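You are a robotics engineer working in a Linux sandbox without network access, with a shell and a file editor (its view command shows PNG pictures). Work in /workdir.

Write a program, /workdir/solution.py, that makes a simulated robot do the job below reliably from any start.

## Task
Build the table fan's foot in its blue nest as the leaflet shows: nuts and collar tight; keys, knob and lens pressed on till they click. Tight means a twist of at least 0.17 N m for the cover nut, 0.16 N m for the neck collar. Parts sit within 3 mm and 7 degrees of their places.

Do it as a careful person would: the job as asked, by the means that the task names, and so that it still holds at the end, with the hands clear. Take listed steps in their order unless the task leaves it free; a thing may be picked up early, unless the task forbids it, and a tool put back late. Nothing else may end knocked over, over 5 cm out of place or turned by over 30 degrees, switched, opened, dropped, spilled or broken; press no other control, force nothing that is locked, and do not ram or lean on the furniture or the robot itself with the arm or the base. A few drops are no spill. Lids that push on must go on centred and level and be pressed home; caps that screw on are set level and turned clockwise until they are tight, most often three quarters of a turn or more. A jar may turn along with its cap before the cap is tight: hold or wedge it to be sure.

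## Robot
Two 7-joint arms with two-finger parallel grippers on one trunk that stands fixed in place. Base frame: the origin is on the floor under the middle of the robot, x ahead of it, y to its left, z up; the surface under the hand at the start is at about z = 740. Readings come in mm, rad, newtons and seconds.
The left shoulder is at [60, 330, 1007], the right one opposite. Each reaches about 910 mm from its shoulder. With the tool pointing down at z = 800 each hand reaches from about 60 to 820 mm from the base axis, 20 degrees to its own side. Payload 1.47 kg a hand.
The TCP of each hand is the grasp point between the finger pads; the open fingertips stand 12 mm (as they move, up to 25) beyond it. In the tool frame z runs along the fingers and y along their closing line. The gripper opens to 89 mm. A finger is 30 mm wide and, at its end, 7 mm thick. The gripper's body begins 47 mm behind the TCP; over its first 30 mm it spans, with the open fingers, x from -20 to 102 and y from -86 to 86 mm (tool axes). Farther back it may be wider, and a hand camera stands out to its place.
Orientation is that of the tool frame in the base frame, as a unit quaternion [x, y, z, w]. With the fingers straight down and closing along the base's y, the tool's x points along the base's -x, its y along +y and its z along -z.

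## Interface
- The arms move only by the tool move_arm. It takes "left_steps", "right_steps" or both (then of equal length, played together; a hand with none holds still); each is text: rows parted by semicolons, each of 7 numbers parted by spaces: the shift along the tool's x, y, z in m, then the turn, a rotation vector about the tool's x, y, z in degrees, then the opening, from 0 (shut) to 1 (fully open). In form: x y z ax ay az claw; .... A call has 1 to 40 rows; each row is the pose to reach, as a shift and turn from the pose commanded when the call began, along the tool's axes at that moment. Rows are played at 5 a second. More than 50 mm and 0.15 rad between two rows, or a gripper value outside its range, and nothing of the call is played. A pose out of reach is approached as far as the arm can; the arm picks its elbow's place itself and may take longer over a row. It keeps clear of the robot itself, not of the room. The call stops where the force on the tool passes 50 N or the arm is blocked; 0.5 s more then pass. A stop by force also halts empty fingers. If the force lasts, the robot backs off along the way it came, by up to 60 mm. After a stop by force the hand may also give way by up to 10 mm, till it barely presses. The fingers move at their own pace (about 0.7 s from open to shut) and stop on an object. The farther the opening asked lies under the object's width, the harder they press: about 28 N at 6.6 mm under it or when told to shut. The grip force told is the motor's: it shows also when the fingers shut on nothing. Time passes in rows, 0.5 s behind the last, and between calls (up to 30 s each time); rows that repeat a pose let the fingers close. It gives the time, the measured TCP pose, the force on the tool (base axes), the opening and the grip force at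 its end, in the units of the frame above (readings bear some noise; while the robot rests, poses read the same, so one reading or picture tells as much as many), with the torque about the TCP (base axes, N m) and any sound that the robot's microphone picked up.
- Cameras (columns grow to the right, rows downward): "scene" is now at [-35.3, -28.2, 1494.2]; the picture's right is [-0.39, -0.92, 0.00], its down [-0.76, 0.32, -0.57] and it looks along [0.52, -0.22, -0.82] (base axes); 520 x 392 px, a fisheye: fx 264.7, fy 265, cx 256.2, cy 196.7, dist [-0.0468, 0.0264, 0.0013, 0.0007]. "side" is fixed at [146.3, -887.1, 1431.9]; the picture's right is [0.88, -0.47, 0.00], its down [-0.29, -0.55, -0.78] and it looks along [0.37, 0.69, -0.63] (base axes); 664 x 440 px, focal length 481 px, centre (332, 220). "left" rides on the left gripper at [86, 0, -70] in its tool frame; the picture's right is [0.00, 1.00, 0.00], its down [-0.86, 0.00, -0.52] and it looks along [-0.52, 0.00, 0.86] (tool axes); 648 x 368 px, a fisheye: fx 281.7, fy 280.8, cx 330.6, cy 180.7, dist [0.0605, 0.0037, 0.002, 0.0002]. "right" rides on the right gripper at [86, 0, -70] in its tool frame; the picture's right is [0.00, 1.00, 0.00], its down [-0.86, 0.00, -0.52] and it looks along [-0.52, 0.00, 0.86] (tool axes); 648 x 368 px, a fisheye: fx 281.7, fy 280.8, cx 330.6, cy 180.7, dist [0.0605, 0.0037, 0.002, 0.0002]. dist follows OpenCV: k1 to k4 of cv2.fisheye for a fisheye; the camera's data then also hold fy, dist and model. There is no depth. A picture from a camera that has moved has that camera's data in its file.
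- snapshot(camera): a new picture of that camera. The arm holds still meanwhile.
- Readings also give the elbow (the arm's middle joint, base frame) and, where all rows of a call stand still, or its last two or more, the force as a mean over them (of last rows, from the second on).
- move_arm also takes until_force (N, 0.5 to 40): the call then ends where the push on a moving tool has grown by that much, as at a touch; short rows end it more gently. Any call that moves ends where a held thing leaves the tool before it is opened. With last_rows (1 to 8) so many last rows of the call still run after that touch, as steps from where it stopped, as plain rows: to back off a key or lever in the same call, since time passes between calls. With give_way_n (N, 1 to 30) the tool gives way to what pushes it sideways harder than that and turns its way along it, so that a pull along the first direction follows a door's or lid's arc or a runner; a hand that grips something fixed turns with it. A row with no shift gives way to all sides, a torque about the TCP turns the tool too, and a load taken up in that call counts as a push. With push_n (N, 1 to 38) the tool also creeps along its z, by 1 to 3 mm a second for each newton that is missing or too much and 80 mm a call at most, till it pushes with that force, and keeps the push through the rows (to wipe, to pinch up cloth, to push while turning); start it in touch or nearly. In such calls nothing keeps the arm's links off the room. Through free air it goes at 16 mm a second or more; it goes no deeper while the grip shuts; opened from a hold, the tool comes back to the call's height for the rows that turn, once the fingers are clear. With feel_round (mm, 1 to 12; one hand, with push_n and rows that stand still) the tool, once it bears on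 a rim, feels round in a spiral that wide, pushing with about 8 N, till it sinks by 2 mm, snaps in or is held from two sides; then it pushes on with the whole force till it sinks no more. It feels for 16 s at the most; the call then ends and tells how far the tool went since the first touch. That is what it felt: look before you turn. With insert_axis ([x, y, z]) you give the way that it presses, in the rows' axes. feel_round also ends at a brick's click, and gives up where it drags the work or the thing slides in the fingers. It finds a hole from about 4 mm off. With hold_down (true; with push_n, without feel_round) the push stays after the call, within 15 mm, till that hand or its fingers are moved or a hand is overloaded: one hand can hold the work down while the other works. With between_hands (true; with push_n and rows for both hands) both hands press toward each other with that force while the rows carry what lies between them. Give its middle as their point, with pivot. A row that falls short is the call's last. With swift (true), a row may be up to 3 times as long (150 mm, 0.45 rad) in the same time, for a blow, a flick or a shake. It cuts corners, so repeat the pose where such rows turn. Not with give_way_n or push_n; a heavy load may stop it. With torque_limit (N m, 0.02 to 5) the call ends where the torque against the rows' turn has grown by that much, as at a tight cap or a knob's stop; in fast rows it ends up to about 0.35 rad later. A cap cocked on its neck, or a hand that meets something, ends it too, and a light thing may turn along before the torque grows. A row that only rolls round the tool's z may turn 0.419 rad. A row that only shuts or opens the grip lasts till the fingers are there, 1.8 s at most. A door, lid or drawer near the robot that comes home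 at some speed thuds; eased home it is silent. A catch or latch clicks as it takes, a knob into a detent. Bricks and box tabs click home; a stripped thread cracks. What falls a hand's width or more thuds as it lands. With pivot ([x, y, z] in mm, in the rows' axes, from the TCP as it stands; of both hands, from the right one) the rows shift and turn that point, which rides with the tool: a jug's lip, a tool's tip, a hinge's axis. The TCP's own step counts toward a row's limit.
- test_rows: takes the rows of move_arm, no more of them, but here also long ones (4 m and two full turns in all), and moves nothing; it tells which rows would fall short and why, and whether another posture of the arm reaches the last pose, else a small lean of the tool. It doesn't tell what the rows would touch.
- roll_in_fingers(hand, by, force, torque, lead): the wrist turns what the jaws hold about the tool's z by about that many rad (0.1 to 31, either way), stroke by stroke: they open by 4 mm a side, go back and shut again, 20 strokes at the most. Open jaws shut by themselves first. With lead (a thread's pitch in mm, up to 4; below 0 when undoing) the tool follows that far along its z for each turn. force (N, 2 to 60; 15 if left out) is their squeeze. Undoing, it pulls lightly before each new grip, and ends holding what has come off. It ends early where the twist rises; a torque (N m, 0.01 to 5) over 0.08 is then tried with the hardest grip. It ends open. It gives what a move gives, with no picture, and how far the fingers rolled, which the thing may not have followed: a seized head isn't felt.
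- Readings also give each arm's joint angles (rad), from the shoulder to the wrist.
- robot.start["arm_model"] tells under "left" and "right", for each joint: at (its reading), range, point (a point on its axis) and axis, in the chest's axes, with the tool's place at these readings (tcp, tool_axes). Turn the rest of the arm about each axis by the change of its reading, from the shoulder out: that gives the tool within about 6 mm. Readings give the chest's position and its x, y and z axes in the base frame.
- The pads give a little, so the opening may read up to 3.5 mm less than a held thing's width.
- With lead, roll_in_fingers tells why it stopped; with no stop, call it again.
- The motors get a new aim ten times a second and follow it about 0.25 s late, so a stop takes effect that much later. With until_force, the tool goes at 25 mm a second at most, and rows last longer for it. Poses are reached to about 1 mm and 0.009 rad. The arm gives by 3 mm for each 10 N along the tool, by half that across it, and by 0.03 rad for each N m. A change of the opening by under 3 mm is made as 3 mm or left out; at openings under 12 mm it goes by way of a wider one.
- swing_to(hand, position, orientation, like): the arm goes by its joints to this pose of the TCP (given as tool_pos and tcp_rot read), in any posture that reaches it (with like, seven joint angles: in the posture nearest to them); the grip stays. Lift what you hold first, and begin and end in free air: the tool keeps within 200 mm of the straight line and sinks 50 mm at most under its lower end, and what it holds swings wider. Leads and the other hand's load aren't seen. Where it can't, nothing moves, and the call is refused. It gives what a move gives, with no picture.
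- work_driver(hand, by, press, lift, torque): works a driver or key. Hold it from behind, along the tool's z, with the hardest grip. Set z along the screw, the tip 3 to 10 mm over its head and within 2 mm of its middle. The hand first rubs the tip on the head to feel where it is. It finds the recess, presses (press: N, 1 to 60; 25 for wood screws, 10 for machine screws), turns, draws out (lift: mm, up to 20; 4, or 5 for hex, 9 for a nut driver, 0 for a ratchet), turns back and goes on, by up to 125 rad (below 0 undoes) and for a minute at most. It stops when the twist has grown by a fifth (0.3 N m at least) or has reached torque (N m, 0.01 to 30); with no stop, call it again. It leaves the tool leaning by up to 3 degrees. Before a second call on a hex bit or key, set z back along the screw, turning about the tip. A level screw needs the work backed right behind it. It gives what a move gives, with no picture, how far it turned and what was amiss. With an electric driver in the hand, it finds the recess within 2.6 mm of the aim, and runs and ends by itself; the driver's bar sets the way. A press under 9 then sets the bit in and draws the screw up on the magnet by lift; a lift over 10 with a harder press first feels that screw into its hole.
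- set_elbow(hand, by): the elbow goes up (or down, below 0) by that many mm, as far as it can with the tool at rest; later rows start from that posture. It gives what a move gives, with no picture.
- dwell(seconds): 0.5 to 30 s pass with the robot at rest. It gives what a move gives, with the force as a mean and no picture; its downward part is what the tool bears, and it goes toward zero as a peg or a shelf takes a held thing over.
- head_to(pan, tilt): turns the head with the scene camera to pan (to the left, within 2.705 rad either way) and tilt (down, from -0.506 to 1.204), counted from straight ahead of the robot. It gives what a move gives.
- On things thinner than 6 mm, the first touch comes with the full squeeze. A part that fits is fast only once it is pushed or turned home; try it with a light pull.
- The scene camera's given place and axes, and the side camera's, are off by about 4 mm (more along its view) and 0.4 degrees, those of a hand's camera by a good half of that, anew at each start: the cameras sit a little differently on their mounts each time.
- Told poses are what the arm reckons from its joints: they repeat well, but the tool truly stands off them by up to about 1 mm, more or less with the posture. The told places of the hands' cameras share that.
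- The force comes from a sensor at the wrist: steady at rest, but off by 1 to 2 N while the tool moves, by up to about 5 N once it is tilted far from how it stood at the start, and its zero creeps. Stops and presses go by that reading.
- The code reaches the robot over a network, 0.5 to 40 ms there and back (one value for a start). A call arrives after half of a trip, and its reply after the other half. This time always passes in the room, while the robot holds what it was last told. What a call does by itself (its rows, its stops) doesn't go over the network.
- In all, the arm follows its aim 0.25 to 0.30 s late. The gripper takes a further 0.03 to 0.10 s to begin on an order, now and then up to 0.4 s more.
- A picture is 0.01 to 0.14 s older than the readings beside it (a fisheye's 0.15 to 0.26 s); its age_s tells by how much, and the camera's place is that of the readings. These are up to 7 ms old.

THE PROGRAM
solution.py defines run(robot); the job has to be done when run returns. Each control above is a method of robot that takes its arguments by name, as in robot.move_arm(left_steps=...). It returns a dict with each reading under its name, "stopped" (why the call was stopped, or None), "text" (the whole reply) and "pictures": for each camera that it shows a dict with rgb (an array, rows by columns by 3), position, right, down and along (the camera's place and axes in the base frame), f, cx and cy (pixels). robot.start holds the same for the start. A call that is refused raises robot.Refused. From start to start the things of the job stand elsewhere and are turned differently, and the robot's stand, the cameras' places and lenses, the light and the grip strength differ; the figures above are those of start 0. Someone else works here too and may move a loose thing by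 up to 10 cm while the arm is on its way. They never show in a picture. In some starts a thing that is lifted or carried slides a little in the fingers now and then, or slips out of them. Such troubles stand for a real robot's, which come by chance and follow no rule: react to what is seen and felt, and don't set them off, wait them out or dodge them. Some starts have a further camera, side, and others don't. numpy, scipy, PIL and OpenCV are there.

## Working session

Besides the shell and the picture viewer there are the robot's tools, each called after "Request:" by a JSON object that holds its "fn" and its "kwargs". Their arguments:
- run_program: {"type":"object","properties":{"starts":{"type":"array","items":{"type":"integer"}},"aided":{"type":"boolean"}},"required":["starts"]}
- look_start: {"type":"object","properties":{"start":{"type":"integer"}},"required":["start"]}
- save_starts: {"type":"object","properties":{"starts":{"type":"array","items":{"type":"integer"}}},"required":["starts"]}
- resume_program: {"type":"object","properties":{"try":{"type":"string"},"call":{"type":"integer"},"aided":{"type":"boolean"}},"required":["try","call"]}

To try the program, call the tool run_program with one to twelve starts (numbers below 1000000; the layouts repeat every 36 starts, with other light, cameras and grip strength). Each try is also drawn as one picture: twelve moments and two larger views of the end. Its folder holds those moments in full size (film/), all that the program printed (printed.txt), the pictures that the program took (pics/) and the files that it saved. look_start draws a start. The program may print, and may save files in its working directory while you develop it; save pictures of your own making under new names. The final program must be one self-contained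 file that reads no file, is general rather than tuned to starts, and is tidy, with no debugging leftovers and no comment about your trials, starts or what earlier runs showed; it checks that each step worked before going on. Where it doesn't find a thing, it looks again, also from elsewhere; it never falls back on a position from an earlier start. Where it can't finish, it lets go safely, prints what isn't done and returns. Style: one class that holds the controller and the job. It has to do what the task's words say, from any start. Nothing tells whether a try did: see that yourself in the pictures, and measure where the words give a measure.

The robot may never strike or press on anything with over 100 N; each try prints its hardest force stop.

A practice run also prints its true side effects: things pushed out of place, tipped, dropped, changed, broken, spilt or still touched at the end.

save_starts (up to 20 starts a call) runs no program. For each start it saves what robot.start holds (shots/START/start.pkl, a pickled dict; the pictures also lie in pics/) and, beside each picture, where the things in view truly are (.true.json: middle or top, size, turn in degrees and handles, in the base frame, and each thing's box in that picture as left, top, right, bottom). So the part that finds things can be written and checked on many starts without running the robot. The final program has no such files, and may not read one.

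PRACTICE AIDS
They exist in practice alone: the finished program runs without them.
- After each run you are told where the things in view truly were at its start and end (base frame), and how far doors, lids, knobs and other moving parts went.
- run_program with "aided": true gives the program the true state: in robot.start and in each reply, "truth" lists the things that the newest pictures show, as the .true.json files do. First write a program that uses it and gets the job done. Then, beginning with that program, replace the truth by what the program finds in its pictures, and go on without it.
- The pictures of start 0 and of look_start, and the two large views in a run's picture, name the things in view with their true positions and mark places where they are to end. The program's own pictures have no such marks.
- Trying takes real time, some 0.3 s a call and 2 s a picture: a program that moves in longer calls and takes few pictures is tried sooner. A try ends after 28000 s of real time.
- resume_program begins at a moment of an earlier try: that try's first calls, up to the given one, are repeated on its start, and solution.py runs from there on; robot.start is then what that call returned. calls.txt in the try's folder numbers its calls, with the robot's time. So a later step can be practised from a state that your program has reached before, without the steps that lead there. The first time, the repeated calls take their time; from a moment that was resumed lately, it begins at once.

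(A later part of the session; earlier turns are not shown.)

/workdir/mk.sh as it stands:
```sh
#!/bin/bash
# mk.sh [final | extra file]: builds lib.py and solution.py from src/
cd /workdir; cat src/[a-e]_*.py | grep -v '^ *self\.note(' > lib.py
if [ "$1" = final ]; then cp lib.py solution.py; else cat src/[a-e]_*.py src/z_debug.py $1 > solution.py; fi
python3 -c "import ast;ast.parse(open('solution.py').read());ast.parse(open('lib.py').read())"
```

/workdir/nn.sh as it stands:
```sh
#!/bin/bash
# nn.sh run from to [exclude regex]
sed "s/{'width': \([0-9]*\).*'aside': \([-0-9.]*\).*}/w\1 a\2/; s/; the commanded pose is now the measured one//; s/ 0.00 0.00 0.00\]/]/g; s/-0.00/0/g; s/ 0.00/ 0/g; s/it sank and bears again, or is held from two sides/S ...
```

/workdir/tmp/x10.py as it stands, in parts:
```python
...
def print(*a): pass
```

Request:
{"fn": "run_program", "kwargs": {"starts": [144,145,146,147,148,149,150,151,152,153,154,171]}}

```text
start 144: the program ran to its end; ended at 2453 s after 1407 calls; force stops 0; side effects: none; picture: runs/041_start144/film.png
truly, at the start (base frame, mm): iron weight middle [523.0, 175.0, 750.0], turned -124.0 degrees; iron weight middle [609.0, 160.0, 750.0], turned -4.0 degrees; run capacitor middle [685.0, -110.0, 756.0], turned 7.0 degrees; terminal block middle [373.0, 51.0, 749.0], turned 143.0 degrees; speed switch middle [698.0, 136.0, 764.0], turned -76.0 degrees; clockwork timer middle [721.0, -2.0, 766.0], turned 58.0 degrees; pilot lamp middle [536.0, 108.0, 763.0], turned -107.0 degrees; top cover middle [555.0, -372.0, 770.0], turned -90.0 degrees; trim ring middle [413.0, -543.0, 744.0], turned 177.0 degrees; neck tube middle [394.0, -438.0, 775.0], turned 173.0 degrees; cover nut middle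 [620.0, 82.0, 746.0], turned -110.0 degrees; cover nut middle [435.0, 98.0, 746.0], turned 125.0 degrees; piano key middle [650.0, -2.0, 747.0], turned -113.0 degrees; piano key middle [404.0, -135.0, 747.0], turned -162.0 degrees; piano key middle [424.0, -213.0, 747.0], turned -116.0 degrees; piano key middle [420.0, -378.0, 747.0], turned -168.0 degrees
truly, at the end (base frame, mm): iron weight middle [571.0, -168.0, 766.0], turned -170.0 degrees; iron weight middle [572.0, -32.0, 766.0], turned -5.0 degrees; run capacitor middle [573.0, -100.0, 772.0], turned 89.0 degrees; terminal block middle [529.0, -48.0, 765.0], turned 90.0 degrees; speed switch middle [493.0, -65.0, 780.0], turned -90.0 degrees; clockwork timer middle [498.0, -162.0, 782.0], turned 0.0 degrees; pilot lamp middle [531.0, -108.0, 779.0], turned -117.0 degrees; top cover middle [536.0, -101.0, 786.0], turned -90.0 degrees; trim ring middle [500.0, -162.0, 798.0], turned -133.0 degrees; neck tube middle [574.0, -101.0, 829.0], turned -139.0 degrees; cover nut middle [571.0, -168.0, 800.0], turned -154.0 degrees; cover nut middle [571.0, -32.0, 800.0], turned 77.0 degrees; piano key middle [494.0, -32.0, 803.0], turned -90.0 degrees; piano key middle [493.0, -54.0, 803.0], turned -90.0 degrees; piano key middle [493.0, -76.0, 803.0], turned -91.0 degrees; piano key middle [493.0, -98.0, 803.0], turned 90.0 degrees
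Trying again: the weight slipped out
Trying again: the capacitor has slid in the fingers
Trying again: the capacitor did not go in
Trying again: the terminal block has slid in the fingers
Trying again: the switch slipped out
Trying again: the tube has slid in the fingers
Trying again: the tube slipped out
Trying again: the tube has slid in the fingers
Trying again: the collar is not between the fingers
built 19 real 2750 cpu 50

start 145: the program ran to its end; ended at 1824 s after 962 calls; force stops 0; side effects: none; picture: runs/041_start145/film.png
truly, at the start (base frame, mm): iron weight middle [442.0, 120.0, 750.0], turned 48.0 degrees; iron weight middle [797.0, 294.0, 750.0], turned -178.0 degrees; run capacitor middle [673.0, 160.0, 756.0], turned -29.0 degrees; terminal block middle [615.0, 173.0, 749.0], turned -54.0 degrees; speed switch middle [550.0, 440.0, 764.0], turned -124.0 degrees; clockwork timer middle [784.0, 99.0, 766.0], turned 169.0 degrees; pilot lamp middle [500.0, 225.0, 763.0], turned 123.0 degrees; top cover middle [741.0, -336.0, 770.0], turned 151.0 degrees; trim ring middle [504.0, -306.0, 744.0], turned 109.0 degrees; neck tube middle [515.0, -438.0, 775.0], turned 85.0 degrees; cover nut middle [810.0, 394.0, 746.0], turned 57.0 degrees; cover nut middle [731.0, 30.0, 746.0], turned -46.0 degrees; piano key middle [570.0, 272.0, 747.0], turned 167.0 degrees; piano key middle [532.0, 336.0, 747.0], turned -26.0 degrees; piano key middle [475.0, 22.0, 747.0], turned 6.0 degrees; piano key middle [444.0, -220.0, 747.0], turned 100.0 degrees
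truly, at the end (base frame, mm): iron weight middle [621.0, 68.0, 766.0], turned 58.0 degrees; iron weight middle [621.0, -68.0, 766.0], turned 142.0 degrees; run capacitor middle [623.0, 0.0, 772.0], turned -90.0 degrees; terminal block middle [579.0, 52.0, 765.0], turned -90.0 degrees; speed switch middle [543.0, 34.0, 780.0], turned -90.0 degrees; clockwork timer middle [549.0, -62.0, 782.0], turned 180.0 degrees; pilot lamp middle [581.0, -8.0, 779.0], turned 103.0 degrees; top cover middle [586.0, 1.0, 786.0], turned -90.0 degrees; trim ring middle [550.0, -61.0, 798.0], turned 139.0 degrees; neck tube middle [624.0, 0.0, 829.0], turned 125.0 degrees; cover nut middle [621.0, -68.0, 800.0], turned -11.0 degrees; cover nut middle [621.0, 68.0, 800.0], turned -63.0 degrees; piano key middle [543.0, 67.0, 803.0], turned 90.0 degrees; piano key middle [543.0, 45.0, 803.0], turned -90.0 degrees; piano key middle [543.0, 23.0, 803.0], turned 90.0 degrees; piano key middle [543.0, 1.0, 803.0], turned 90.0 degrees
built 19 real 2089 cpu 48

start 146: the program ran to its end; ended at 2669 s after 1401 calls; force stops 0; side effects: none; picture: runs/041_start146/film.png
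truly, at the start (base frame, mm): iron weight middle [390.0, 356.0, 750.0], turned 91.0 degrees; iron weight middle [617.0, 187.0, 750.0], turned 177.0 degrees; run capacitor middle [531.0, 427.0, 756.0], turned -162.0 degrees; terminal block middle [352.0, -100.0, 749.0], turned -36.0 degrees; speed switch middle [440.0, 278.0, 764.0], turned -167.0 degrees; clockwork timer middle [687.0, 314.0, 766.0], turned 9.0 degrees; pilot lamp middle [410.0, 197.0, 763.0], turned 90.0 degrees; top cover middle [587.0, -358.0, 770.0], turned 85.0 degrees; trim ring middle [426.0, -442.0, 744.0], turned -62.0 degrees; neck tube middle [425.0, -259.0, 775.0], turned 177.0 degrees; cover nut middle [466.0, 185.0, 746.0], turned -22.0 degrees; cover nut middle [587.0, 496.0, 746.0], turned -45.0 degrees; piano key middle [356.0, -48.0, 747.0], turned 35.0 degrees; piano key middle [559.0, 183.0, 747.0], turned -108.0 degrees; piano key middle [461.0, -304.0, 747.0], turned -98.0 degrees; piano key middle [489.0, 229.0, 747.0], turned -87.0 degrees
truly, at the end (base frame, mm): iron weight middle [521.0, -68.0, 766.0], turned 50.0 degrees; iron weight middle [522.0, 68.0, 766.0], turned 168.0 degrees; run capacitor middle [523.0, 0.0, 772.0], turned 89.0 degrees; terminal block middle [479.0, 52.0, 765.0], turned -90.0 degrees; speed switch middle [443.0, 34.0, 780.0], turned -90.0 degrees; clockwork timer middle [448.0, -62.0, 782.0], turned 0.0 degrees; pilot lamp middle [481.0, -8.0, 779.0], turned 70.0 degrees; top cover middle [485.0, 0.0, 786.0], turned -90.0 degrees; trim ring middle [448.0, -61.0, 798.0], turned -13.0 degrees; neck tube middle [522.0, 0.0, 829.0], turned -151.0 degrees; cover nut middle [521.0, 68.0, 800.0], turned -45.0 degrees; cover nut middle [521.0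, -68.0, 800.0], turned -124.0 degrees; piano key middle [443.0, 67.0, 803.0], turned 90.0 degrees; piano key middle [443.0, 45.0, 803.0], turned -90.0 degrees; piano key middle [443.0, 23.0, 803.0], turned -90.0 degrees; piano key middle [443.0, 1.0, 803.0], turned -90.0 degrees
Trying again: the capacitor slipped out
Trying again: the capacitor slipped out
Trying again: the switch has slid in the fingers
Trying again: the blue key has slid in the fingers
Trying again: the blue key slipped out
Trying again: the arm was stopped: out of reach
Trying again: the tube slipped out
built 19 real 2770 cpu 170

start 147: the program ran to its end; ended at 1639 s after 882 calls; force stops 0; side effects: none; picture: runs/041_start147/film.png
truly, at the start (base frame, mm): iron weight middle [614.0, 145.0, 750.0], turned 85.0 degrees; iron weight middle [455.0, 293.0, 750.0], turned 174.0 degrees; run capacitor middle [442.0, 146.0, 756.0], turned 92.0 degrees; terminal block middle [396.0, 218.0, 749.0], turned -151.0 degrees; speed switch middle [517.0, 139.0, 764.0], turned -38.0 degrees; clockwork timer middle [563.0, 379.0, 766.0], turned -119.0 degrees; pilot lamp middle [669.0, 175.0, 763.0], turned -95.0 degrees; top cover middle [608.0, -268.0, 770.0], turned -171.0 degrees; trim ring middle [533.0, -420.0, 744.0], turned 86.0 degrees; neck tube middle [402.0, -483.0, 775.0], turned -174.0 degrees; cover nut middle [364.0, 172.0, 746.0], turned 179.0 degrees; cover nut middle [515.0, 231.0, 746.0], turned 122.0 degrees; piano key middle [322.0, 56.0, 747.0], turned -57.0 degrees; piano key middle [681.0, 140.0, 747.0], turned 96.0 degrees; piano key middle [631.0, -150.0, 747.0], turned 86.0 degrees; piano key middle [393.0, -270.0, 747.0], turned -151.0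 degrees
truly, at the end (base frame, mm): iron weight middle [522.0, 18.0, 766.0], turned 85.0 degrees; iron weight middle [521.0, -118.0, 766.0], turned 144.0 degrees; run capacitor middle [523.0, -50.0, 772.0], turned 90.0 degrees; terminal block middle [479.0, 2.0, 765.0], turned -90.0 degrees; speed switch middle [443.0, -16.0, 780.0], turned -90.0 degrees; clockwork timer middle [448.0, -112.0, 782.0], turned 180.0 degrees; pilot lamp middle [481.0, -58.0, 779.0], turned -76.0 degrees; top cover middle [485.0, -50.0, 786.0], turned -90.0 degrees; trim ring middle [448.0, -112.0, 798.0], turned 126.0 degrees; neck tube middle [523.0, -51.0, 829.0], turned -124.0 degrees; cover nut middle [521.0, 18.0, 800.0], turned 133.0 degrees; cover nut middle [521.0, -118.0, 800.0], turned 72.0 degrees; piano key middle [443.0, 17.0, 803.0], turned -90.0 degrees; piano key middle [443.0, -5.0, 803.0], turned 90.0 degrees; piano key middle [443.0, -27.0, 803.0], turned 90.0 degrees; piano key middle [443.0, -49.0, 803.0], turned -91.0 degrees
Trying again: the fingers met something on the way to the capacitor
built 19 real 2004 cpu 47

start 148: the program ran to its end; ended at 1786 s after 956 calls; force stops 0; side effects: none; picture: runs/041_start148/film.png
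truly, at the start (base frame, mm): iron weight middle [626.0, 309.0, 750.0], turned -18.0 degrees; iron weight middle [670.0, 238.0, 750.0], turned -95.0 degrees; run capacitor middle [421.0, 510.0, 756.0], turned 7.0 degrees; terminal block middle [751.0, 104.0, 749.0], turned -6.0 degrees; speed switch middle [666.0, 465.0, 764.0], turned -155.0 degrees; clockwork timer middle [387.0, 330.0, 766.0], turned 126.0 degrees; pilot lamp middle [671.0, 371.0, 763.0], turned -138.0 degrees; top cover middle [645.0, -222.0, 770.0], turned 44.0 degrees; trim ring middle [449.0, -360.0, 744.0], turned -126.0 degrees; neck tube middle [461.0, -119.0, 775.0], turned 170.0 degrees; cover nut middle [694.0, 118.0, 746.0], turned 164.0 degrees; cover nut middle [471.0, 324.0, 746.0], turned -99.0 degrees; piano key middle [537.0, 304.0, 747.0], turned 154.0 degrees; piano key middle [471.0, 263.0, 747.0], turned 39.0 degrees; piano key middle [414.0, -7.0, 747.0], turned -21.0 degrees; piano key middle [655.0, 27.0, 747.0], turned 165.0 degrees
truly, at the end (base frame, mm): iron weight middle [571.0, -18.0, 766.0], turned -48.0 degrees; iron weight middle [571.0, 118.0, 766.0], turned -104.0 degrees; run capacitor middle [572.0, 50.0, 772.0], turned -90.0 degrees; terminal block middle [529.0, 102.0, 765.0], turned -90.0 degrees; speed switch middle [492.0, 84.0, 780.0], turned -90.0 degrees; clockwork timer middle [498.0, -13.0, 782.0], turned 90.0 degrees; pilot lamp middle [531.0, 41.0, 779.0], turned -169.0 degrees; top cover middle [535.0, 49.0, 786.0], turned -90.0 degrees; trim ring middle [499.0, -13.0, 798.0], turned -86.0 degrees; neck tube middle [572.0, 49.0, 829.0], turned 180.0 degrees; cover nut middle [571.0, -18.0, 800.0], turned 136.0 degrees; cover nut middle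 [571.0, 118.0, 800.0], turned -137.0 degrees; piano key middle [492.0, 117.0, 803.0], turned 90.0 degrees; piano key middle [492.0, 95.0, 803.0], turned -90.0 degrees; piano key middle [492.0, 73.0, 803.0], turned -90.0 degrees; piano key middle [492.0, 51.0, 803.0], turned 90.0 degrees
Trying again: the white key has slid in the fingers
built 19 real 2133 cpu 36

start 149: the program ran to its end; ended at 1849 s after 992 calls; force stops 0; side effects: none; picture: runs/041_start149/film.png
truly, at the start (base frame, mm): iron weight middle [391.0, 160.0, 750.0], turned 49.0 degrees; iron weight middle [704.0, 289.0, 750.0], turned 157.0 degrees; run capacitor middle [407.0, 339.0, 756.0], turned -58.0 degrees; terminal block middle [741.0, 117.0, 749.0], turned -162.0 degrees; speed switch middle [685.0, 366.0, 764.0], turned 179.0 degrees; clockwork timer middle [579.0, 332.0, 766.0], turned 8.0 degrees; pilot lamp middle [394.0, 412.0, 763.0], turned 177.0 degrees; top cover middle [595.0, -254.0, 770.0], turned -81.0 degrees; trim ring middle [711.0, -54.0, 744.0], turned 48.0 degrees; neck tube middle [791.0, -137.0, 775.0], turned 83.0 degrees; cover nut middle [396.0, 70.0, 746.0], turned 94.0 degrees; cover nut middle [434.0, 417.0, 746.0], turned -70.0 degrees; piano key middle [685.0, 49.0, 747.0], turned 33.0 degrees; piano key middle [476.0, 344.0, 747.0], turned -168.0 degrees; piano key middle [524.0, 339.0, 747.0], turned 135.0 degrees; piano key middle [389.0, 5.0, 747.0], turned 19.0 degrees
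truly, at the end (base frame, mm): iron weight middle [571.0, 118.0, 766.0], turned 59.0 degrees; iron weight middle [571.0, -18.0, 766.0], turned 127.0 degrees; run capacitor middle [573.0, 50.0, 772.0], turned -91.0 degrees; terminal block middle [529.0, 101.0, 765.0], turned 90.0 degrees; speed switch middle [492.0, 83.0, 780.0], turned -90.0 degrees; clockwork timer middle [498.0, -13.0, 782.0], turned 0.0 degrees; pilot lamp middle [531.0, 42.0, 779.0], turned 137.0 degrees; top cover middle [534.0, 49.0, 786.0], turned -90.0 degrees; trim ring middle [499.0, -13.0, 798.0], turned -2.0 degrees; neck tube middle [572.0, 49.0, 829.0], turned 103.0 degrees; cover nut middle [571.0, -18.0, 800.0], turned 93.0 degrees; cover nut middle [571.0, 118.0, 800.0], turned -115.0 degrees; piano key middle [493.0, 116.0, 803.0], turned -91.0 degrees; piano key middle [492.0, 94.0, 803.0], turned 90.0 degrees; piano key middle [492.0, 72.0, 803.0], turned 90.0 degrees; piano key middle [492.0, 50.0, 803.0], turned 90.0 degrees
Trying again: the nut is not between the fingers
built 19 real 2090 cpu 39

start 150: the program ran to its end; ended at 1599 s after 762 calls; force stops 0; side effects: none; picture: runs/041_start150/film.png
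truly, at the start (base frame, mm): iron weight middle [624.0, 24.0, 750.0], turned 141.0 degrees; iron weight middle [667.0, 154.0, 750.0], turned 111.0 degrees; run capacitor middle [387.0, -185.0, 756.0], turned -59.0 degrees; terminal block middle [691.0, -135.0, 749.0], turned 133.0 degrees; speed switch middle [600.0, 287.0, 764.0], turned -86.0 degrees; clockwork timer middle [341.0, 330.0, 766.0], turned -75.0 degrees; pilot lamp middle [577.0, 107.0, 763.0], turned 95.0 degrees; top cover middle [573.0, -357.0, 770.0], turned 78.0 degrees; trim ring middle [359.0, -331.0, 744.0], turned 158.0 degrees; neck tube middle [318.0, -238.0, 775.0], turned -56.0 degrees; cover nut middle [523.0, 166.0, 746.0], turned 82.0 degrees; cover nut middle [426.0, 212.0, 746.0], turned 80.0 degrees; piano key middle [399.0, 261.0, 747.0], turned 71.0 degrees; piano key middle [395.0, 128.0, 747.0], turned 170.0 degrees; piano key middle [650.0, -59.0, 747.0], turned 101.0 degrees; piano key middle [337.0, -128.0, 747.0], turned -68.0 degrees
truly, at the end (base frame, mm): iron weight middle [521.0, 18.0, 766.0], turned 151.0 degrees; iron weight middle [521.0, -118.0, 766.0], turned 82.0 degrees; run capacitor middle [523.0, -50.0, 772.0], turned -90.0 degrees; terminal block middle [478.0, 2.0, 765.0], turned 90.0 degrees; speed switch middle [442.0, -17.0, 780.0], turned -90.0 degrees; clockwork timer middle [448.0, -113.0, 782.0], turned 180.0 degrees; pilot lamp middle [481.0, -58.0, 779.0], turned 83.0 degrees; top cover middle [484.0, -51.0, 786.0], turned -90.0 degrees; trim ring middle [448.0, -112.0, 798.0], turned -172.0 degrees; neck tube middle [522.0, -51.0, 829.0], turned -46.0 degrees; cover nut middle [521.0, 18.0, 800.0], turned 56.0 degrees; cover nut middle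 [521.0, -118.0, 800.0], turned 22.0 degrees; piano key middle [442.0, 16.0, 803.0], turned 91.0 degrees; piano key middle [442.0, -6.0, 803.0], turned -89.0 degrees; piano key middle [442.0, -28.0, 803.0], turned 90.0 degrees; piano key middle [442.0, -50.0, 803.0], turned -90.0 degrees
built 19 real 1952 cpu 35

start 151: the program ran to its end; ended at 1763 s after 903 calls; force stops 0; side effects: none; picture: runs/041_start151/film.png
truly, at the start (base frame, mm): iron weight middle [468.0, -136.0, 750.0], turned -105.0 degrees; iron weight middle [465.0, 276.0, 750.0], turned -49.0 degrees; run capacitor middle [717.0, 103.0, 756.0], turned 116.0 degrees; terminal block middle [768.0, 21.0, 749.0], turned 107.0 degrees; speed switch middle [542.0, 146.0, 764.0], turned 0.0 degrees; clockwork timer middle [706.0, 315.0, 766.0], turned 141.0 degrees; pilot lamp middle [619.0, 181.0, 763.0], turned -44.0 degrees; top cover middle [708.0, -400.0, 770.0], turned 92.0 degrees; trim ring middle [590.0, -448.0, 744.0], turned -161.0 degrees; neck tube middle [500.0, -415.0, 775.0], turned -106.0 degrees; cover nut middle [560.0, -301.0, 746.0], turned -51.0 degrees; cover nut middle [545.0, 254.0, 746.0], turned -72.0 degrees; piano key middle [622.0, 92.0, 747.0], turned 48.0 degrees; piano key middle [421.0, 10.0, 747.0], turned 45.0 degrees; piano key middle [705.0, -169.0, 747.0], turned -87.0 degrees; piano key middle [425.0, 213.0, 747.0], turned 80.0 degrees
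truly, at the end (base frame, mm): iron weight middle [620.0, -168.0, 766.0], turned -95.0 degrees; iron weight middle [621.0, -32.0, 766.0], turned -59.0 degrees; run capacitor middle [623.0, -101.0, 772.0], turned 90.0 degrees; terminal block middle [579.0, -48.0, 765.0], turned 90.0 degrees; speed switch middle [542.0, -66.0, 780.0], turned -90.0 degrees; clockwork timer middle [548.0, -162.0, 782.0], turned 90.0 degrees; pilot lamp middle [581.0, -108.0, 779.0], turned -74.0 degrees; top cover middle [584.0, -101.0, 786.0], turned -90.0 degrees; trim ring middle [548.0, -163.0, 798.0], turned -130.0 degrees; neck tube middle [622.0, -101.0, 829.0], turned -77.0 degrees; cover nut middle [621.0, -32.0, 800.0], turned -44.0 degrees; cover nut middle [621.0, -168.0, 800.0], turned -120.0 degrees; piano key middle [542.0, -33.0, 803.0], turned 90.0 degrees; piano key middle [542.0, -55.0, 803.0], turned -90.0 degrees; piano key middle [542.0, -77.0, 803.0], turned 90.0 degrees; piano key middle [542.0, -99.0, 803.0], turned 90.0 degrees
built 19 real 2086 cpu 44

start 152: the program ran to its end; ended at 1957 s after 1016 calls; force stops 0; side effects: none; picture: runs/041_start152/film.png
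truly, at the start (base frame, mm): iron weight middle [696.0, 83.0, 750.0], turned -106.0 degrees; iron weight middle [670.0, 508.0, 750.0], turned 25.0 degrees; run capacitor middle [635.0, 332.0, 756.0], turned 173.0 degrees; terminal block middle [683.0, 237.0, 749.0], turned -58.0 degrees; speed switch middle [549.0, 297.0, 764.0], turned -110.0 degrees; clockwork timer middle [415.0, 292.0, 766.0], turned -165.0 degrees; pilot lamp middle [607.0, 408.0, 763.0], turned -35.0 degrees; top cover middle [649.0, -222.0, 770.0], turned -93.0 degrees; trim ring middle [354.0, 15.0, 744.0], turned -10.0 degrees; neck tube middle [372.0, -219.0, 775.0], turned 163.0 degrees; cover nut middle [514.0, 389.0, 746.0], turned 156.0 degrees; cover nut middle [373.0, 96.0, 746.0], turned -164.0 degrees; piano key middle [661.0, 180.0, 747.0], turned -112.0 degrees; piano key middle [459.0, 424.0, 747.0], turned 133.0 degrees; piano key middle [389.0, 151.0, 747.0], turned -135.0 degrees; piano key middle [432.0, -119.0, 747.0], turned -109.0 degrees
truly, at the end (base frame, mm): iron weight middle [571.0, 168.0, 766.0], turned -106.0 degrees; iron weight middle [570.0, 31.0, 766.0], turned -25.0 degrees; run capacitor middle [573.0, 99.0, 772.0], turned 90.0 degrees; terminal block middle [529.0, 152.0, 765.0], turned -91.0 degrees; speed switch middle [493.0, 134.0, 780.0], turned -90.0 degrees; clockwork timer middle [498.0, 38.0, 782.0], turned 180.0 degrees; pilot lamp middle [531.0, 92.0, 779.0], turned -75.0 degrees; top cover middle [536.0, 100.0, 786.0], turned -90.0 degrees; trim ring middle [499.0, 38.0, 798.0], turned 28.0 degrees; neck tube middle [573.0, 100.0, 829.0], turned -158.0 degrees; cover nut middle [571.0, 168.0, 800.0], turned 110.0 degrees; cover nut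 middle [571.0, 32.0, 800.0], turned -170.0 degrees; piano key middle [493.0, 167.0, 803.0], turned 90.0 degrees; piano key middle [493.0, 145.0, 803.0], turned -90.0 degrees; piano key middle [493.0, 123.0, 803.0], turned -91.0 degrees; piano key middle [493.0, 101.0, 803.0], turned -90.0 degrees
Trying again: the red key has slid in the fingers
Trying again: the red key has slid in the fingers
Trying again: the switch has slid in the fingers
Trying again: the timer is not between the fingers
Trying again: the white key slipped out
Trying again: the trim ring slipped out
built 19 real 2215 cpu 42

start 153: the program ran to its end; ended at 1908 s after 1038 calls; force stops 0; side effects: none; picture: runs/041_start153/film.png
truly, at the start (base frame, mm): iron weight middle [692.0, 18.0, 750.0], turned -85.0 degrees; iron weight middle [659.0, 159.0, 750.0], turned -48.0 degrees; run capacitor middle [718.0, 388.0, 756.0], turned -122.0 degrees; terminal block middle [713.0, 83.0, 749.0], turned 53.0 degrees; speed switch middle [627.0, 265.0, 764.0], turned 2.0 degrees; clockwork timer middle [528.0, 548.0, 766.0], turned -20.0 degrees; pilot lamp middle [717.0, 498.0, 763.0], turned 154.0 degrees; top cover middle [690.0, -238.0, 770.0], turned -16.0 degrees; trim ring middle [435.0, -335.0, 744.0], turned 35.0 degrees; neck tube middle [518.0, -112.0, 775.0], turned -164.0 degrees; cover nut middle [482.0, 292.0, 746.0], turned 51.0 degrees; cover nut middle [382.0, 346.0, 746.0], turned 99.0 degrees; piano key middle [537.0, 252.0, 747.0], turned 165.0 degrees; piano key middle [547.0, 307.0, 747.0], turned 38.0 degrees; piano key middle [419.0, -66.0, 747.0], turned -107.0 degrees; piano key middle [651.0, -76.0, 747.0], turned -88.0 degrees
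truly, at the end (base frame, mm): iron weight middle [571.0, -18.0, 766.0], turned -109.0 degrees; iron weight middle [572.0, 117.0, 766.0], turned -50.0 degrees; run capacitor middle [573.0, 49.0, 772.0], turned -91.0 degrees; terminal block middle [529.0, 102.0, 765.0], turned 90.0 degrees; speed switch middle [493.0, 84.0, 780.0], turned -90.0 degrees; clockwork timer middle [498.0, -12.0, 782.0], turned 0.0 degrees; pilot lamp middle [531.0, 42.0, 779.0], turned 119.0 degrees; top cover middle [536.0, 50.0, 786.0], turned -90.0 degrees; trim ring middle [499.0, -12.0, 798.0], turned 76.0 degrees; neck tube middle [574.0, 50.0, 829.0], turned -152.0 degrees; cover nut middle [571.0, -18.0, 800.0], turned 23.0 degrees; cover nut middle [571.0, 118.0, 800.0], turned 78.0 degrees; piano key middle [493.0, 117.0, 803.0], turned 90.0 degrees; piano key middle [493.0, 95.0, 803.0], turned -91.0 degrees; piano key middle [493.0, 73.0, 803.0], turned -90.0 degrees; piano key middle [493.0, 51.0, 803.0], turned -90.0 degrees
Trying again: the weight slipped out
Trying again: the weight has slid in the fingers
Trying again: the red key is not between the fingers
Trying again: the timer has slid in the fingers
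Trying again: the thread of the nut did not catch
Trying again: the white key has slid in the fingers
Trying again: the tube has slid in the fingers
Trying again: the collar slipped out
Trying again: the collar slipped out
built 19 real 2239 cpu 45

start 154: the program ran to its end; ended at 1808 s after 1030 calls; force stops 0; side effects: none; picture: runs/041_start154/film.png
truly, at the start (base frame, mm): iron weight middle [702.0, 324.0, 750.0], turned -110.0 degrees; iron weight middle [635.0, 238.0, 750.0], turned 63.0 degrees; run capacitor middle [423.0, 409.0, 756.0], turned 170.0 degrees; terminal block middle [688.0, 171.0, 749.0], turned 26.0 degrees; speed switch middle [521.0, 259.0, 764.0], turned -96.0 degrees; clockwork timer middle [486.0, 349.0, 766.0], turned 168.0 degrees; pilot lamp middle [415.0, 275.0, 763.0], turned -165.0 degrees; top cover middle [739.0, -305.0, 770.0], turned 26.0 degrees; trim ring middle [534.0, -325.0, 744.0], turned 163.0 degrees; neck tube middle [714.0, -99.0, 775.0], turned -37.0 degrees; cover nut middle [408.0, -60.0, 746.0], turned 129.0 degrees; cover nut middle [387.0, 53.0, 746.0], turned 28.0 degrees; piano key middle [449.0, -247.0, 747.0], turned -164.0 degrees; piano key middle [403.0, 143.0, 747.0], turned -84.0 degrees; piano key middle [635.0, -166.0, 747.0], turned -162.0 degrees; piano key middle [536.0, -211.0, 747.0], turned -113.0 degrees
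truly, at the end (base frame, mm): iron weight middle [571.0, 117.0, 766.0], turned -130.0 degrees; iron weight middle [571.0, -18.0, 766.0], turned 43.0 degrees; run capacitor middle [573.0, 49.0, 772.0], turned 90.0 degrees; terminal block middle [529.0, 102.0, 765.0], turned 90.0 degrees; speed switch middle [493.0, 84.0, 780.0], turned -90.0 degrees; clockwork timer middle [498.0, -12.0, 782.0], turned 180.0 degrees; pilot lamp middle [531.0, 42.0, 779.0], turned 176.0 degrees; top cover middle [535.0, 49.0, 786.0], turned -90.0 degrees; trim ring middle [499.0, -13.0, 798.0], turned -156.0 degrees; neck tube middle [572.0, 49.0, 829.0], turned -17.0 degrees; cover nut middle [571.0, -18.0, 800.0], turned 105.0 degrees; cover nut middle [571.0, 118.0, 800.0], turned 2.0 degrees; piano key middle [493.0, 117.0, 803.0], turned -90.0 degrees; piano key middle [493.0, 95.0, 803.0], turned -90.0 degrees; piano key middle [493.0, 73.0, 803.0], turned -89.0 degrees; piano key middle [493.0, 51.0, 803.0], turned -90.0 degrees
Trying again: the thread of the nut did not catch
built 19 real 2181 cpu 35

start 171: the program ran to its end; ended at 1832 s after 982 calls; force stops 0; side effects: none; picture: runs/041_start171/film.png
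truly, at the start (base frame, mm): iron weight middle [555.0, 228.0, 750.0], turned 148.0 degrees; iron weight middle [726.0, 344.0, 750.0], turned 88.0 degrees; run capacitor middle [347.0, 68.0, 756.0], turned 126.0 degrees; terminal block middle [630.0, -37.0, 749.0], turned 144.0 degrees; speed switch middle [444.0, 253.0, 764.0], turned 66.0 degrees; clockwork timer middle [465.0, 449.0, 766.0], turned -44.0 degrees; pilot lamp middle [373.0, 284.0, 763.0], turned 114.0 degrees; top cover middle [595.0, -255.0, 770.0], turned -80.0 degrees; trim ring middle [498.0, -458.0, 744.0], turned 23.0 degrees; neck tube middle [338.0, -190.0, 775.0], turned -143.0 degrees; cover nut middle [361.0, 220.0, 746.0], turned -29.0 degrees; cover nut middle [597.0, 363.0, 746.0], turned -113.0 degrees; piano key middle [646.0, -99.0, 747.0], turned -132.0 degrees; piano key middle [654.0, 168.0, 747.0], turned 18.0 degrees; piano key middle [387.0, -257.0, 747.0], turned -68.0 degrees; piano key middle [355.0, -78.0, 747.0], turned 32.0 degrees
truly, at the end (base frame, mm): iron weight middle [521.0, -68.0, 766.0], turned 118.0 degrees; iron weight middle [521.0, 67.0, 766.0], turned 67.0 degrees; run capacitor middle [523.0, 0.0, 772.0], turned 90.0 degrees; terminal block middle [479.0, 52.0, 765.0], turned -90.0 degrees; speed switch middle [443.0, 34.0, 780.0], turned -90.0 degrees; clockwork timer middle [448.0, -62.0, 782.0], turned 180.0 degrees; pilot lamp middle [481.0, -8.0, 779.0], turned 86.0 degrees; top cover middle [485.0, 0.0, 786.0], turned -90.0 degrees; trim ring middle [449.0, -63.0, 798.0], turned 74.0 degrees; neck tube middle [523.0, 0.0, 829.0], turned -133.0 degrees; cover nut middle [521.0, 68.0, 800.0], turned -67.0 degrees; cover nut middle [521.0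, -68.0, 800.0], turned -171.0 degrees; piano key middle [443.0, 67.0, 803.0], turned 90.0 degrees; piano key middle [443.0, 45.0, 803.0], turned 89.0 degrees; piano key middle [443.0, 23.0, 803.0], turned -90.0 degrees; piano key middle [443.0, 1.0, 803.0], turned 90.0 degrees
built 19 real 2135 cpu 74
```

```bash
cd /workdir; rm -rf tmp/src_ctx9b; cp -r src tmp/src_ctx9b
for r in runs/037* runs/041*; do echo -n "${r: -3} snaps $(grep -c 'heard: .*snap' $r/notes.txt) | "; grep " rolled " $r/notes.txt | awk '{printf "%.1f%s ", $7, ($0 ~ /twist/ ? "T" : "")}'; echo -n "| "; grep -o "heard: .*" $r/notes.txt | grep -v "^heard: snap$" | sort | uniq -c | tr '\n' ';'; echo; done
python3 - <<'EOF'
from tools import *
import glob
fs=[sorted(glob.glob(d+'/film/*.png'))[-1] for d in sorted(glob.glob('/workdir/runs/041*'))]
print(Image.open(fs[0]).size, Image.open('/workdir/runs/041_start153/film.png').size)
EOF
```

```text
132 snaps 6 | 13.0 13.0 9.5T 0.0T 13.0 13.0 10.3T 3.4T 0.6T 0.0T 13.0 5.7T 0.0T | 
133 snaps 6 | 13.0 13.0 11.9T 0.0T 13.0 13.0 10.1T 0.0T 13.0 5.3T 0.0T | 
134 snaps 6 | 13.0 13.0 9.6T 0.0T 13.0 13.0 10.1T 0.0T 13.0 5.6T 0.0T |       1 heard: thud;
135 snaps 6 | 13.0 13.0 10.3T 0.0T 13.0 13.0 9.7T 0.0T 13.0 5.7T 0.0T | 
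136 snaps 6 | 13.0 13.0 10.2T 0.0T 13.0 13.0 9.7T 0.0T 13.0 5.2T 0.0T |       1 heard: thud;
137 snaps 6 | 13.0 13.0 10.5T 3.4T 0.0T 13.0 13.0 10.3T 0.0T 13.0 5.4T 0.0T | 
138 snaps 6 | 13.0 13.0 9.9T 6.0T 3.2T 0.0T 13.0 13.0 9.6T 0.0T 13.0 4.9T 0.0T | 
139 snaps 6 | 13.0 13.0 9.6T 0.0T 13.0 13.0 9.6T 0.0T 13.0 5.3T 0.0T | 
140 snaps 6 | 13.0 13.0 10.3T 0.0T 13.0 13.0 9.1T 0.0T 13.0 5.5T 0.0T | 
141 snaps 6 | 13.0 13.0 9.5T 0.0T 13.0 13.0 10.1T 0.0T 13.0 4.9T 0.0T | 
142 snaps 6 | 13.0 13.0 10.1T 0.0T 13.0 13.0 9.6T 0.0T 13.0 5.5T 0.0T | 
143 snaps 6 | 13.0 13.0 8.9T 0.0T 13.0 13.0 10.1T 0.0T 13.0 5.5T 0.0T | 
144 snaps 6 | 13.0 13.0 9.6T 0.8T 6.1T 0.0T 13.0 13.0 9.1T 0.0T 13.0 5.3T 0.0T |       2 heard: thud;
145 snaps 6 | 13.0 13.0 9.6T 0.0T 13.0 13.0 10.1T 3.0T 0.0T 13.0 4.9T 0.0T | 
146 snaps 6 | 13.0 13.0 10.7T 0.0T 13.0 13.0 9.6T 0.0T 13.0 5.7T 0.0T |       1 heard: thud;
147 snaps 6 | 13.0 13.0 9.1T 0.0T 13.0 13.0 10.2T 0.0T 13.0 5.3T 0.0T | 
148 snaps 6 | 13.0 13.0 9.1T 0.0T 13.0 13.0 9.7T 0.0T 13.0 4.9T 0.0T | 
149 snaps 6 | 13.0 13.0 9.8T 0.0T 13.0 13.0 9.7T 0.0T 13.0 4.9T 0.0T | 
150 snaps 6 | 13.0 13.0 9.1T 0.0T 13.0 13.0 9.9T 3.2T 3.1T 0.0T 13.0 5.7T 0.0T | 
151 snaps 6 | 13.0 13.0 9.5T 3.0T 0.8T 0.0T 13.0 13.0 9.8T 0.0T 13.0 5.2T 0.0T | 
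152 snaps 6 | 13.0 13.0 9.8T 0.0T 13.0 13.0 9.6T 0.0T 13.0 5.5T 0.0T | 
153 snaps 6 | 13.0 13.0 9.1T 0.0T 13.0 13.0 9.7T 0.0T 13.0 5.8T 0.0T |       2 heard: thud;
154 snaps 6 | 13.0 13.0 9.5T 0.0T 13.0 13.0 9.7T 0.0T 13.0 5.6T 0.0T | 
171 snaps 6 | 13.0 13.0 10.6T 0.0T 13.0 13.0 9.7T 0.0T 13.0 5.7T 0.0T | 
(640, 400) (1280, 1000)
```

View /workdir/runs/041_start153/film.png

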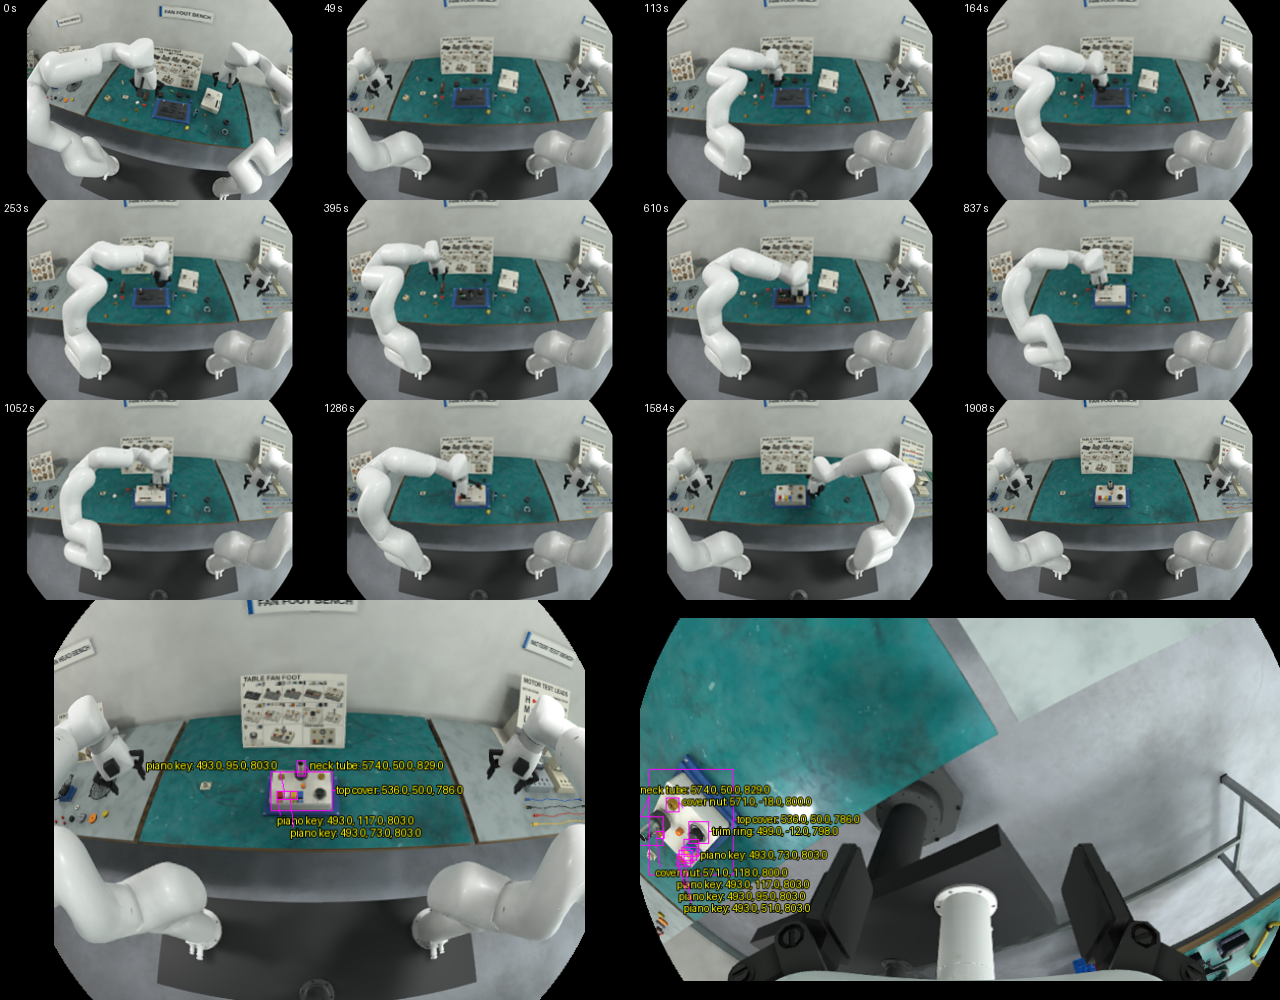

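```bash
cd /workdir && ./nn.sh 041_start147 0 9999 "" 130 | grep -B4 -A4 "TROUBLE"; echo; ./nn.sh 041_start154 0 9999 "" 130 | grep -B4 "TROUBLE"; ./nn.sh 041_start153 0 9999 "" 130 | grep -B3 "TROUBLE the thread"; echo; ./nn.sh 041_start146 0 9999 "" 190 | grep -B4 -A3 "TROUBLE the arm"; echo;  ./nn.sh 041_start144 0 9999 "tried" 130 | grep -B9 -A13 "TROUBLE the capacitor did"; python3 tmp/c2.py 041 | grep tried
```

```text
 187.3 #115   nest [-0.14 0.04 -0.12 -0.14 -0.03 -0.03] 0.63
 187.3 #115   inspected [0.06 -0.05 -0.07] 0.26
 187.3 #115 capacitor left w38 a0 0 True [442.0 145.1 740.3 0 0 92.0] 10.67
 189.9 #117   seen [0 0.17 0 0 0 -0.21] 0.76 0.67
 196.1 #120 TROUBLE the fingers met something on the way to the capacitor
 231.4 #151 capacitor right w38 a0 0 True [446.7 197.0 740.3 0 0 91.5] 10.53
 248.6 #153   seen [0.69 0.61 0 0 0 0.68] 0.71 0.64
 255.9 #157   astride [-0.60 -0.49 0 0 0 -1.28] 0.64 [0.03 -0.10 0.33 0 0 -1.11] 0.64
 262.3 #163   gripped 38.00 [0 -0.03 0 0 0 -0.69] 0.50 [0 0.21 0.05 0.34 -0.35 -0.69]

 784.3 #434   slide -0.25 21.20
 784.3 #434   nest [2.11 -0.84 0.23 0.05 0.05 0.61] 0.84
 790.9 #439   lowered [0.13 -0.75 -6.30 0.08 0.14 -0.05] [0.27 -0.65 -0.10]
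 796.5 #441   pulled 4.10 [0.50 -0.09 0.10]
 796.5 #441 TROUBLE the thread of the nut did not catch
 715.4 #474   nest [1.67 0.83 0.36 0.02 0.06 -0.08] 0.80
 721.8 #479   lowered [-1.15 -0.76 -6.15 0.15 0.21 0] [0.05 -0.12 2.50]
 729.6 #483   pulled 3.70 [0.31 -0.52 0.31]
 729.6 #483 TROUBLE the thread of the nut did not catch

1850.3 #939 blue key left w a 55 False [524.2 279.2 739.1 0 0 170.3] 21.28
1864.6 #946   astride [-0.62 -0.05 0 0 0 -0.32] 0.78 [-0.73 -0.06 -0.64 0 0 -0.30] 0.71
1867.8 #949   gripped 24.00 [-0.16 -0.22 0 0 0 0.05] 0.83 [-0.43 -0.22 -0.25 0.30 0.15 0.05]
1876.0 #954     >> left hand out of reach, approached as far as the arm can: row 2 (row 2: joint 1, 6 at its end (1 is at the shoulder); short by 7.0 mm and 0.105 rad)
1876.0 #954 TROUBLE the arm was stopped: out of reach
1877.6 #956     >> left hand out of reach, approached as far as the arm can: row 1 (row 1: joint 1, 6 at its end (1 is at the shoulder); short by 23.0 mm and 0.0 rad)
1880.2 #958 NO SWING [1.54 -0.50 -1.67 1.72 2.63 -1.39 -2.63] True
1892.6 #963   set down [524.1 279.2 738.7 0.23 0.84 170.1]

 278.2 #164   set down [686.1 -110.0 740.4 0.46 -0.34 9.42]
 281.9 #167 capacitor right w20 a0 0 True [686.1 -110.0 739.5 0 0 9.42] 10.56
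 283.5 #169   seen [-0.06 -0.40 0 0 0 -0.25] 0.74 0.67
 290.6 #173   astride [0.39 0.65 0 0 0 -0.66] 0.60 [-0.46 0.12 -1.02 0 0 -0.12] 0.53
 297.0 #179   gripped 19.90 [-0.61 -0.04 0 0 0 -1.66] 0.77 [-1.05 -0.04 0.32 -0.23 0.02 -1.66]
 306.5 #185   slide 0.25 19.90
 306.5 #185   nest [0.16 0.46 0.14 -0.04 0.01 -0.04] 0.58
 313.1 #190   lowered [-0.25 0.86 -6.57 0 -0.16 -0.23] [0.10 0.10 -0.50]
 319.7 #195   lowered [-0.15 0.46 -6.57 0.32 0.17 -0.23] [-0.28 -0.52 -2.40]
 649.4 #481 TROUBLE the capacitor did not go in
 660.2 #487   set down [686.2 -110.2 749.1 -0.23 0.11 9.37]
 675.7 #496   examined -3 [689.9 -109.3 739.5 0 0 11.44] [0.00 0 1.00] 0.54 0.59 0
 675.7 #496 capacitor right w20 a0 0 True [689.9 -109.3 739.5 0 0 11.44] 11.07
 680.5 #498   seen [-0.73 -0.35 0 0 0 -0.86] 0.67 0.63
 687.6 #502   astride [-0.35 -0.48 0 0 0 0.79] 0.54 [-1.24 -0.17 -1.18 0 0 0.72] 0.55
 693.1 #507   gripped 19.90 [-0.17 0.04 0 0 0 -0.72] 0.70 [0.13 0.04 -0.45 -0.11 0.01 -0.72]
 702.4 #513   slide 0.25 19.90
 702.4 #513   nest [0.30 0.17 0.31 0.07 0.02 -0.01] 0.56
 706.6 #516   lowered [-0.05 0.38 -6.36 0.08 -0.08 0.16] [-0.10 0.10 -1.00]
 713.3 #521   lowered [-0.54 -0.52 -6.46 0 0.16 -0.32] [-0.20 0.30 -1.00]
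 757.8 #557   lowered [-1.64 -0.23 1.64 0.08 -0.08 0] [-1.60 0.59 -0.30]
 764.4 #564   nest [0.23 0.38 0.46 0.18 0.08 0.12] 0.59
 764.4 #564   inspected [-0.07 0.24 -0.06 0 0 0.88] 0.36
weight 24 tried []
capacitor 13 tried [6, 49]
block 12 tried [2, 7]
lamp 12 tried []
switch 18 tried []
key 48 tried [1, 1, 1, 2, 2, 2, 2, 3, 6, 7, 10, 12]
timer 12 tried [10]
cover 12 tried [2]
nut 26 tried []
ring 12 tried [2, 3, 5]
lens 12 tried []
knob 12 tried [11, 30]
tube 12 tried [11]
collar 12 tried [7]
```

```bash
cd /workdir && ./mk.sh final && wc -l solution.py && awk 'length>120' solution.py; grep -n "note(\|open(\|pickle\|truth\|debug\|TODO\|import " solution.py; grep -n "print(" solution.py; grep -n "^class " solution.py; sed -n 1,22p solution.py; python3 - <<'EOF'
import ast,collections,re
src=open('/workdir/solution.py').read(); t=ast.parse(src)
words=collections.Counter(re.findall(r'\w+',src))
for n in ast.walk(t):
    if isinstance(n,ast.FunctionDef):
        if words[n.name]<2 and n.name not in('run','__init__'): print('unused def',n.name)
        st={x.id for x in ast.walk(n) if isinstance(x,ast.Name) and isinstance(x.ctx,ast.Store)}|{a.arg for a in n.args.args}
        ld={x.id for x in ast.walk(n) if isinstance(x,ast.Name) and isinstance(x.ctx,ast.Load)}
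        if st-ld-{'_','self'}: print(n.name,st-ld-{'_','self'})
for n in t.body:
    if isinstance(n,ast.Assign):
        for x in ast.walk(n.targets[0]):
            if isinstance(x,ast.Name) and words[x.id]<2: print('unused',x.id)
EOF
grep -n "#" solution.py | grep -v "# ---" | sed 's/.*#/#/' | cut -c1-110
```

```text
1818 solution.py
7:from collections import Counter
8:from functools import lru_cache
9:from types import SimpleNamespace as Record
11:import cv2
12:import numpy as np
13:from scipy.spatial.transform import Rotation
1752:                print(f'Trying again: {trouble}')
1790:                print(f'Looking again: {trouble}')
1802:                print(f'The hand is not clear yet: {trouble}')
1812:            print(f'Giving up: {reason}')
1813:            print('Not done:', ', '.join(step.kind.name for step in STEPS[len(self.built):]))
1012:class Trouble(Exception):
1016:class Impasse(Exception):
1020:class FanFootBuilder:
"""Builds the table fan's foot in its nest, in the order of the leaflet.

Lengths are in mm and angles in degrees; poses are 4 x 4 matrices. Things are modelled as sets of
upright prisms, found by their colours and measured by fitting their edges to the pictures of the
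hand cameras, which are first calibrated on the nest.
"""
from collections import Counter
from functools import lru_cache
from types import SimpleNamespace as Record

import cv2
import numpy as np
from scipy.spatial.transform import Rotation


# ---------------------------------------------------------------------------------------- frames

def twist(move):
    """The pose of a shift (three numbers) and a rotation vector (three more)."""
    pose = np.eye(4)
    pose[:3, 3] = move[:3]
    pose[:3, :3] = cv2.Rodrigues(np.radians(np.array(move[3:6], float)))[0]
# Where the side shows as a thin strip, its upper edge can't be told from its lower one.
# in the tool frame
# mm for each newton on the tool, along its axes
# of the camera's side from straight outward: the wrist's range
# The nest's frame lies on the bench under its middle: x to the right and y to the rear, as the
# leaflet draws it. A part's frame lies under the middle of its foot.
# the tops of the base plate and of the fitted cover
# The switch looks the same both ways round, but each stem has a catch only for its own key. The
# first key is tried on the stem at the other end: if it meets its catch there, the switch is turned.
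# a key sinks farther than this on a stem that is not its own
# the nest's pose as each arm reckons it
# sightings of the parts on the bench
# the fitted parts, with their poses in the nest
# the hand at work; the other one is parked
# what it holds
# whether its arm was stopped on a free way
# whether the bench has to be looked over anew
# how often that was done
# how often the present step has gone wrong
# whether the load was heard to snap home
```

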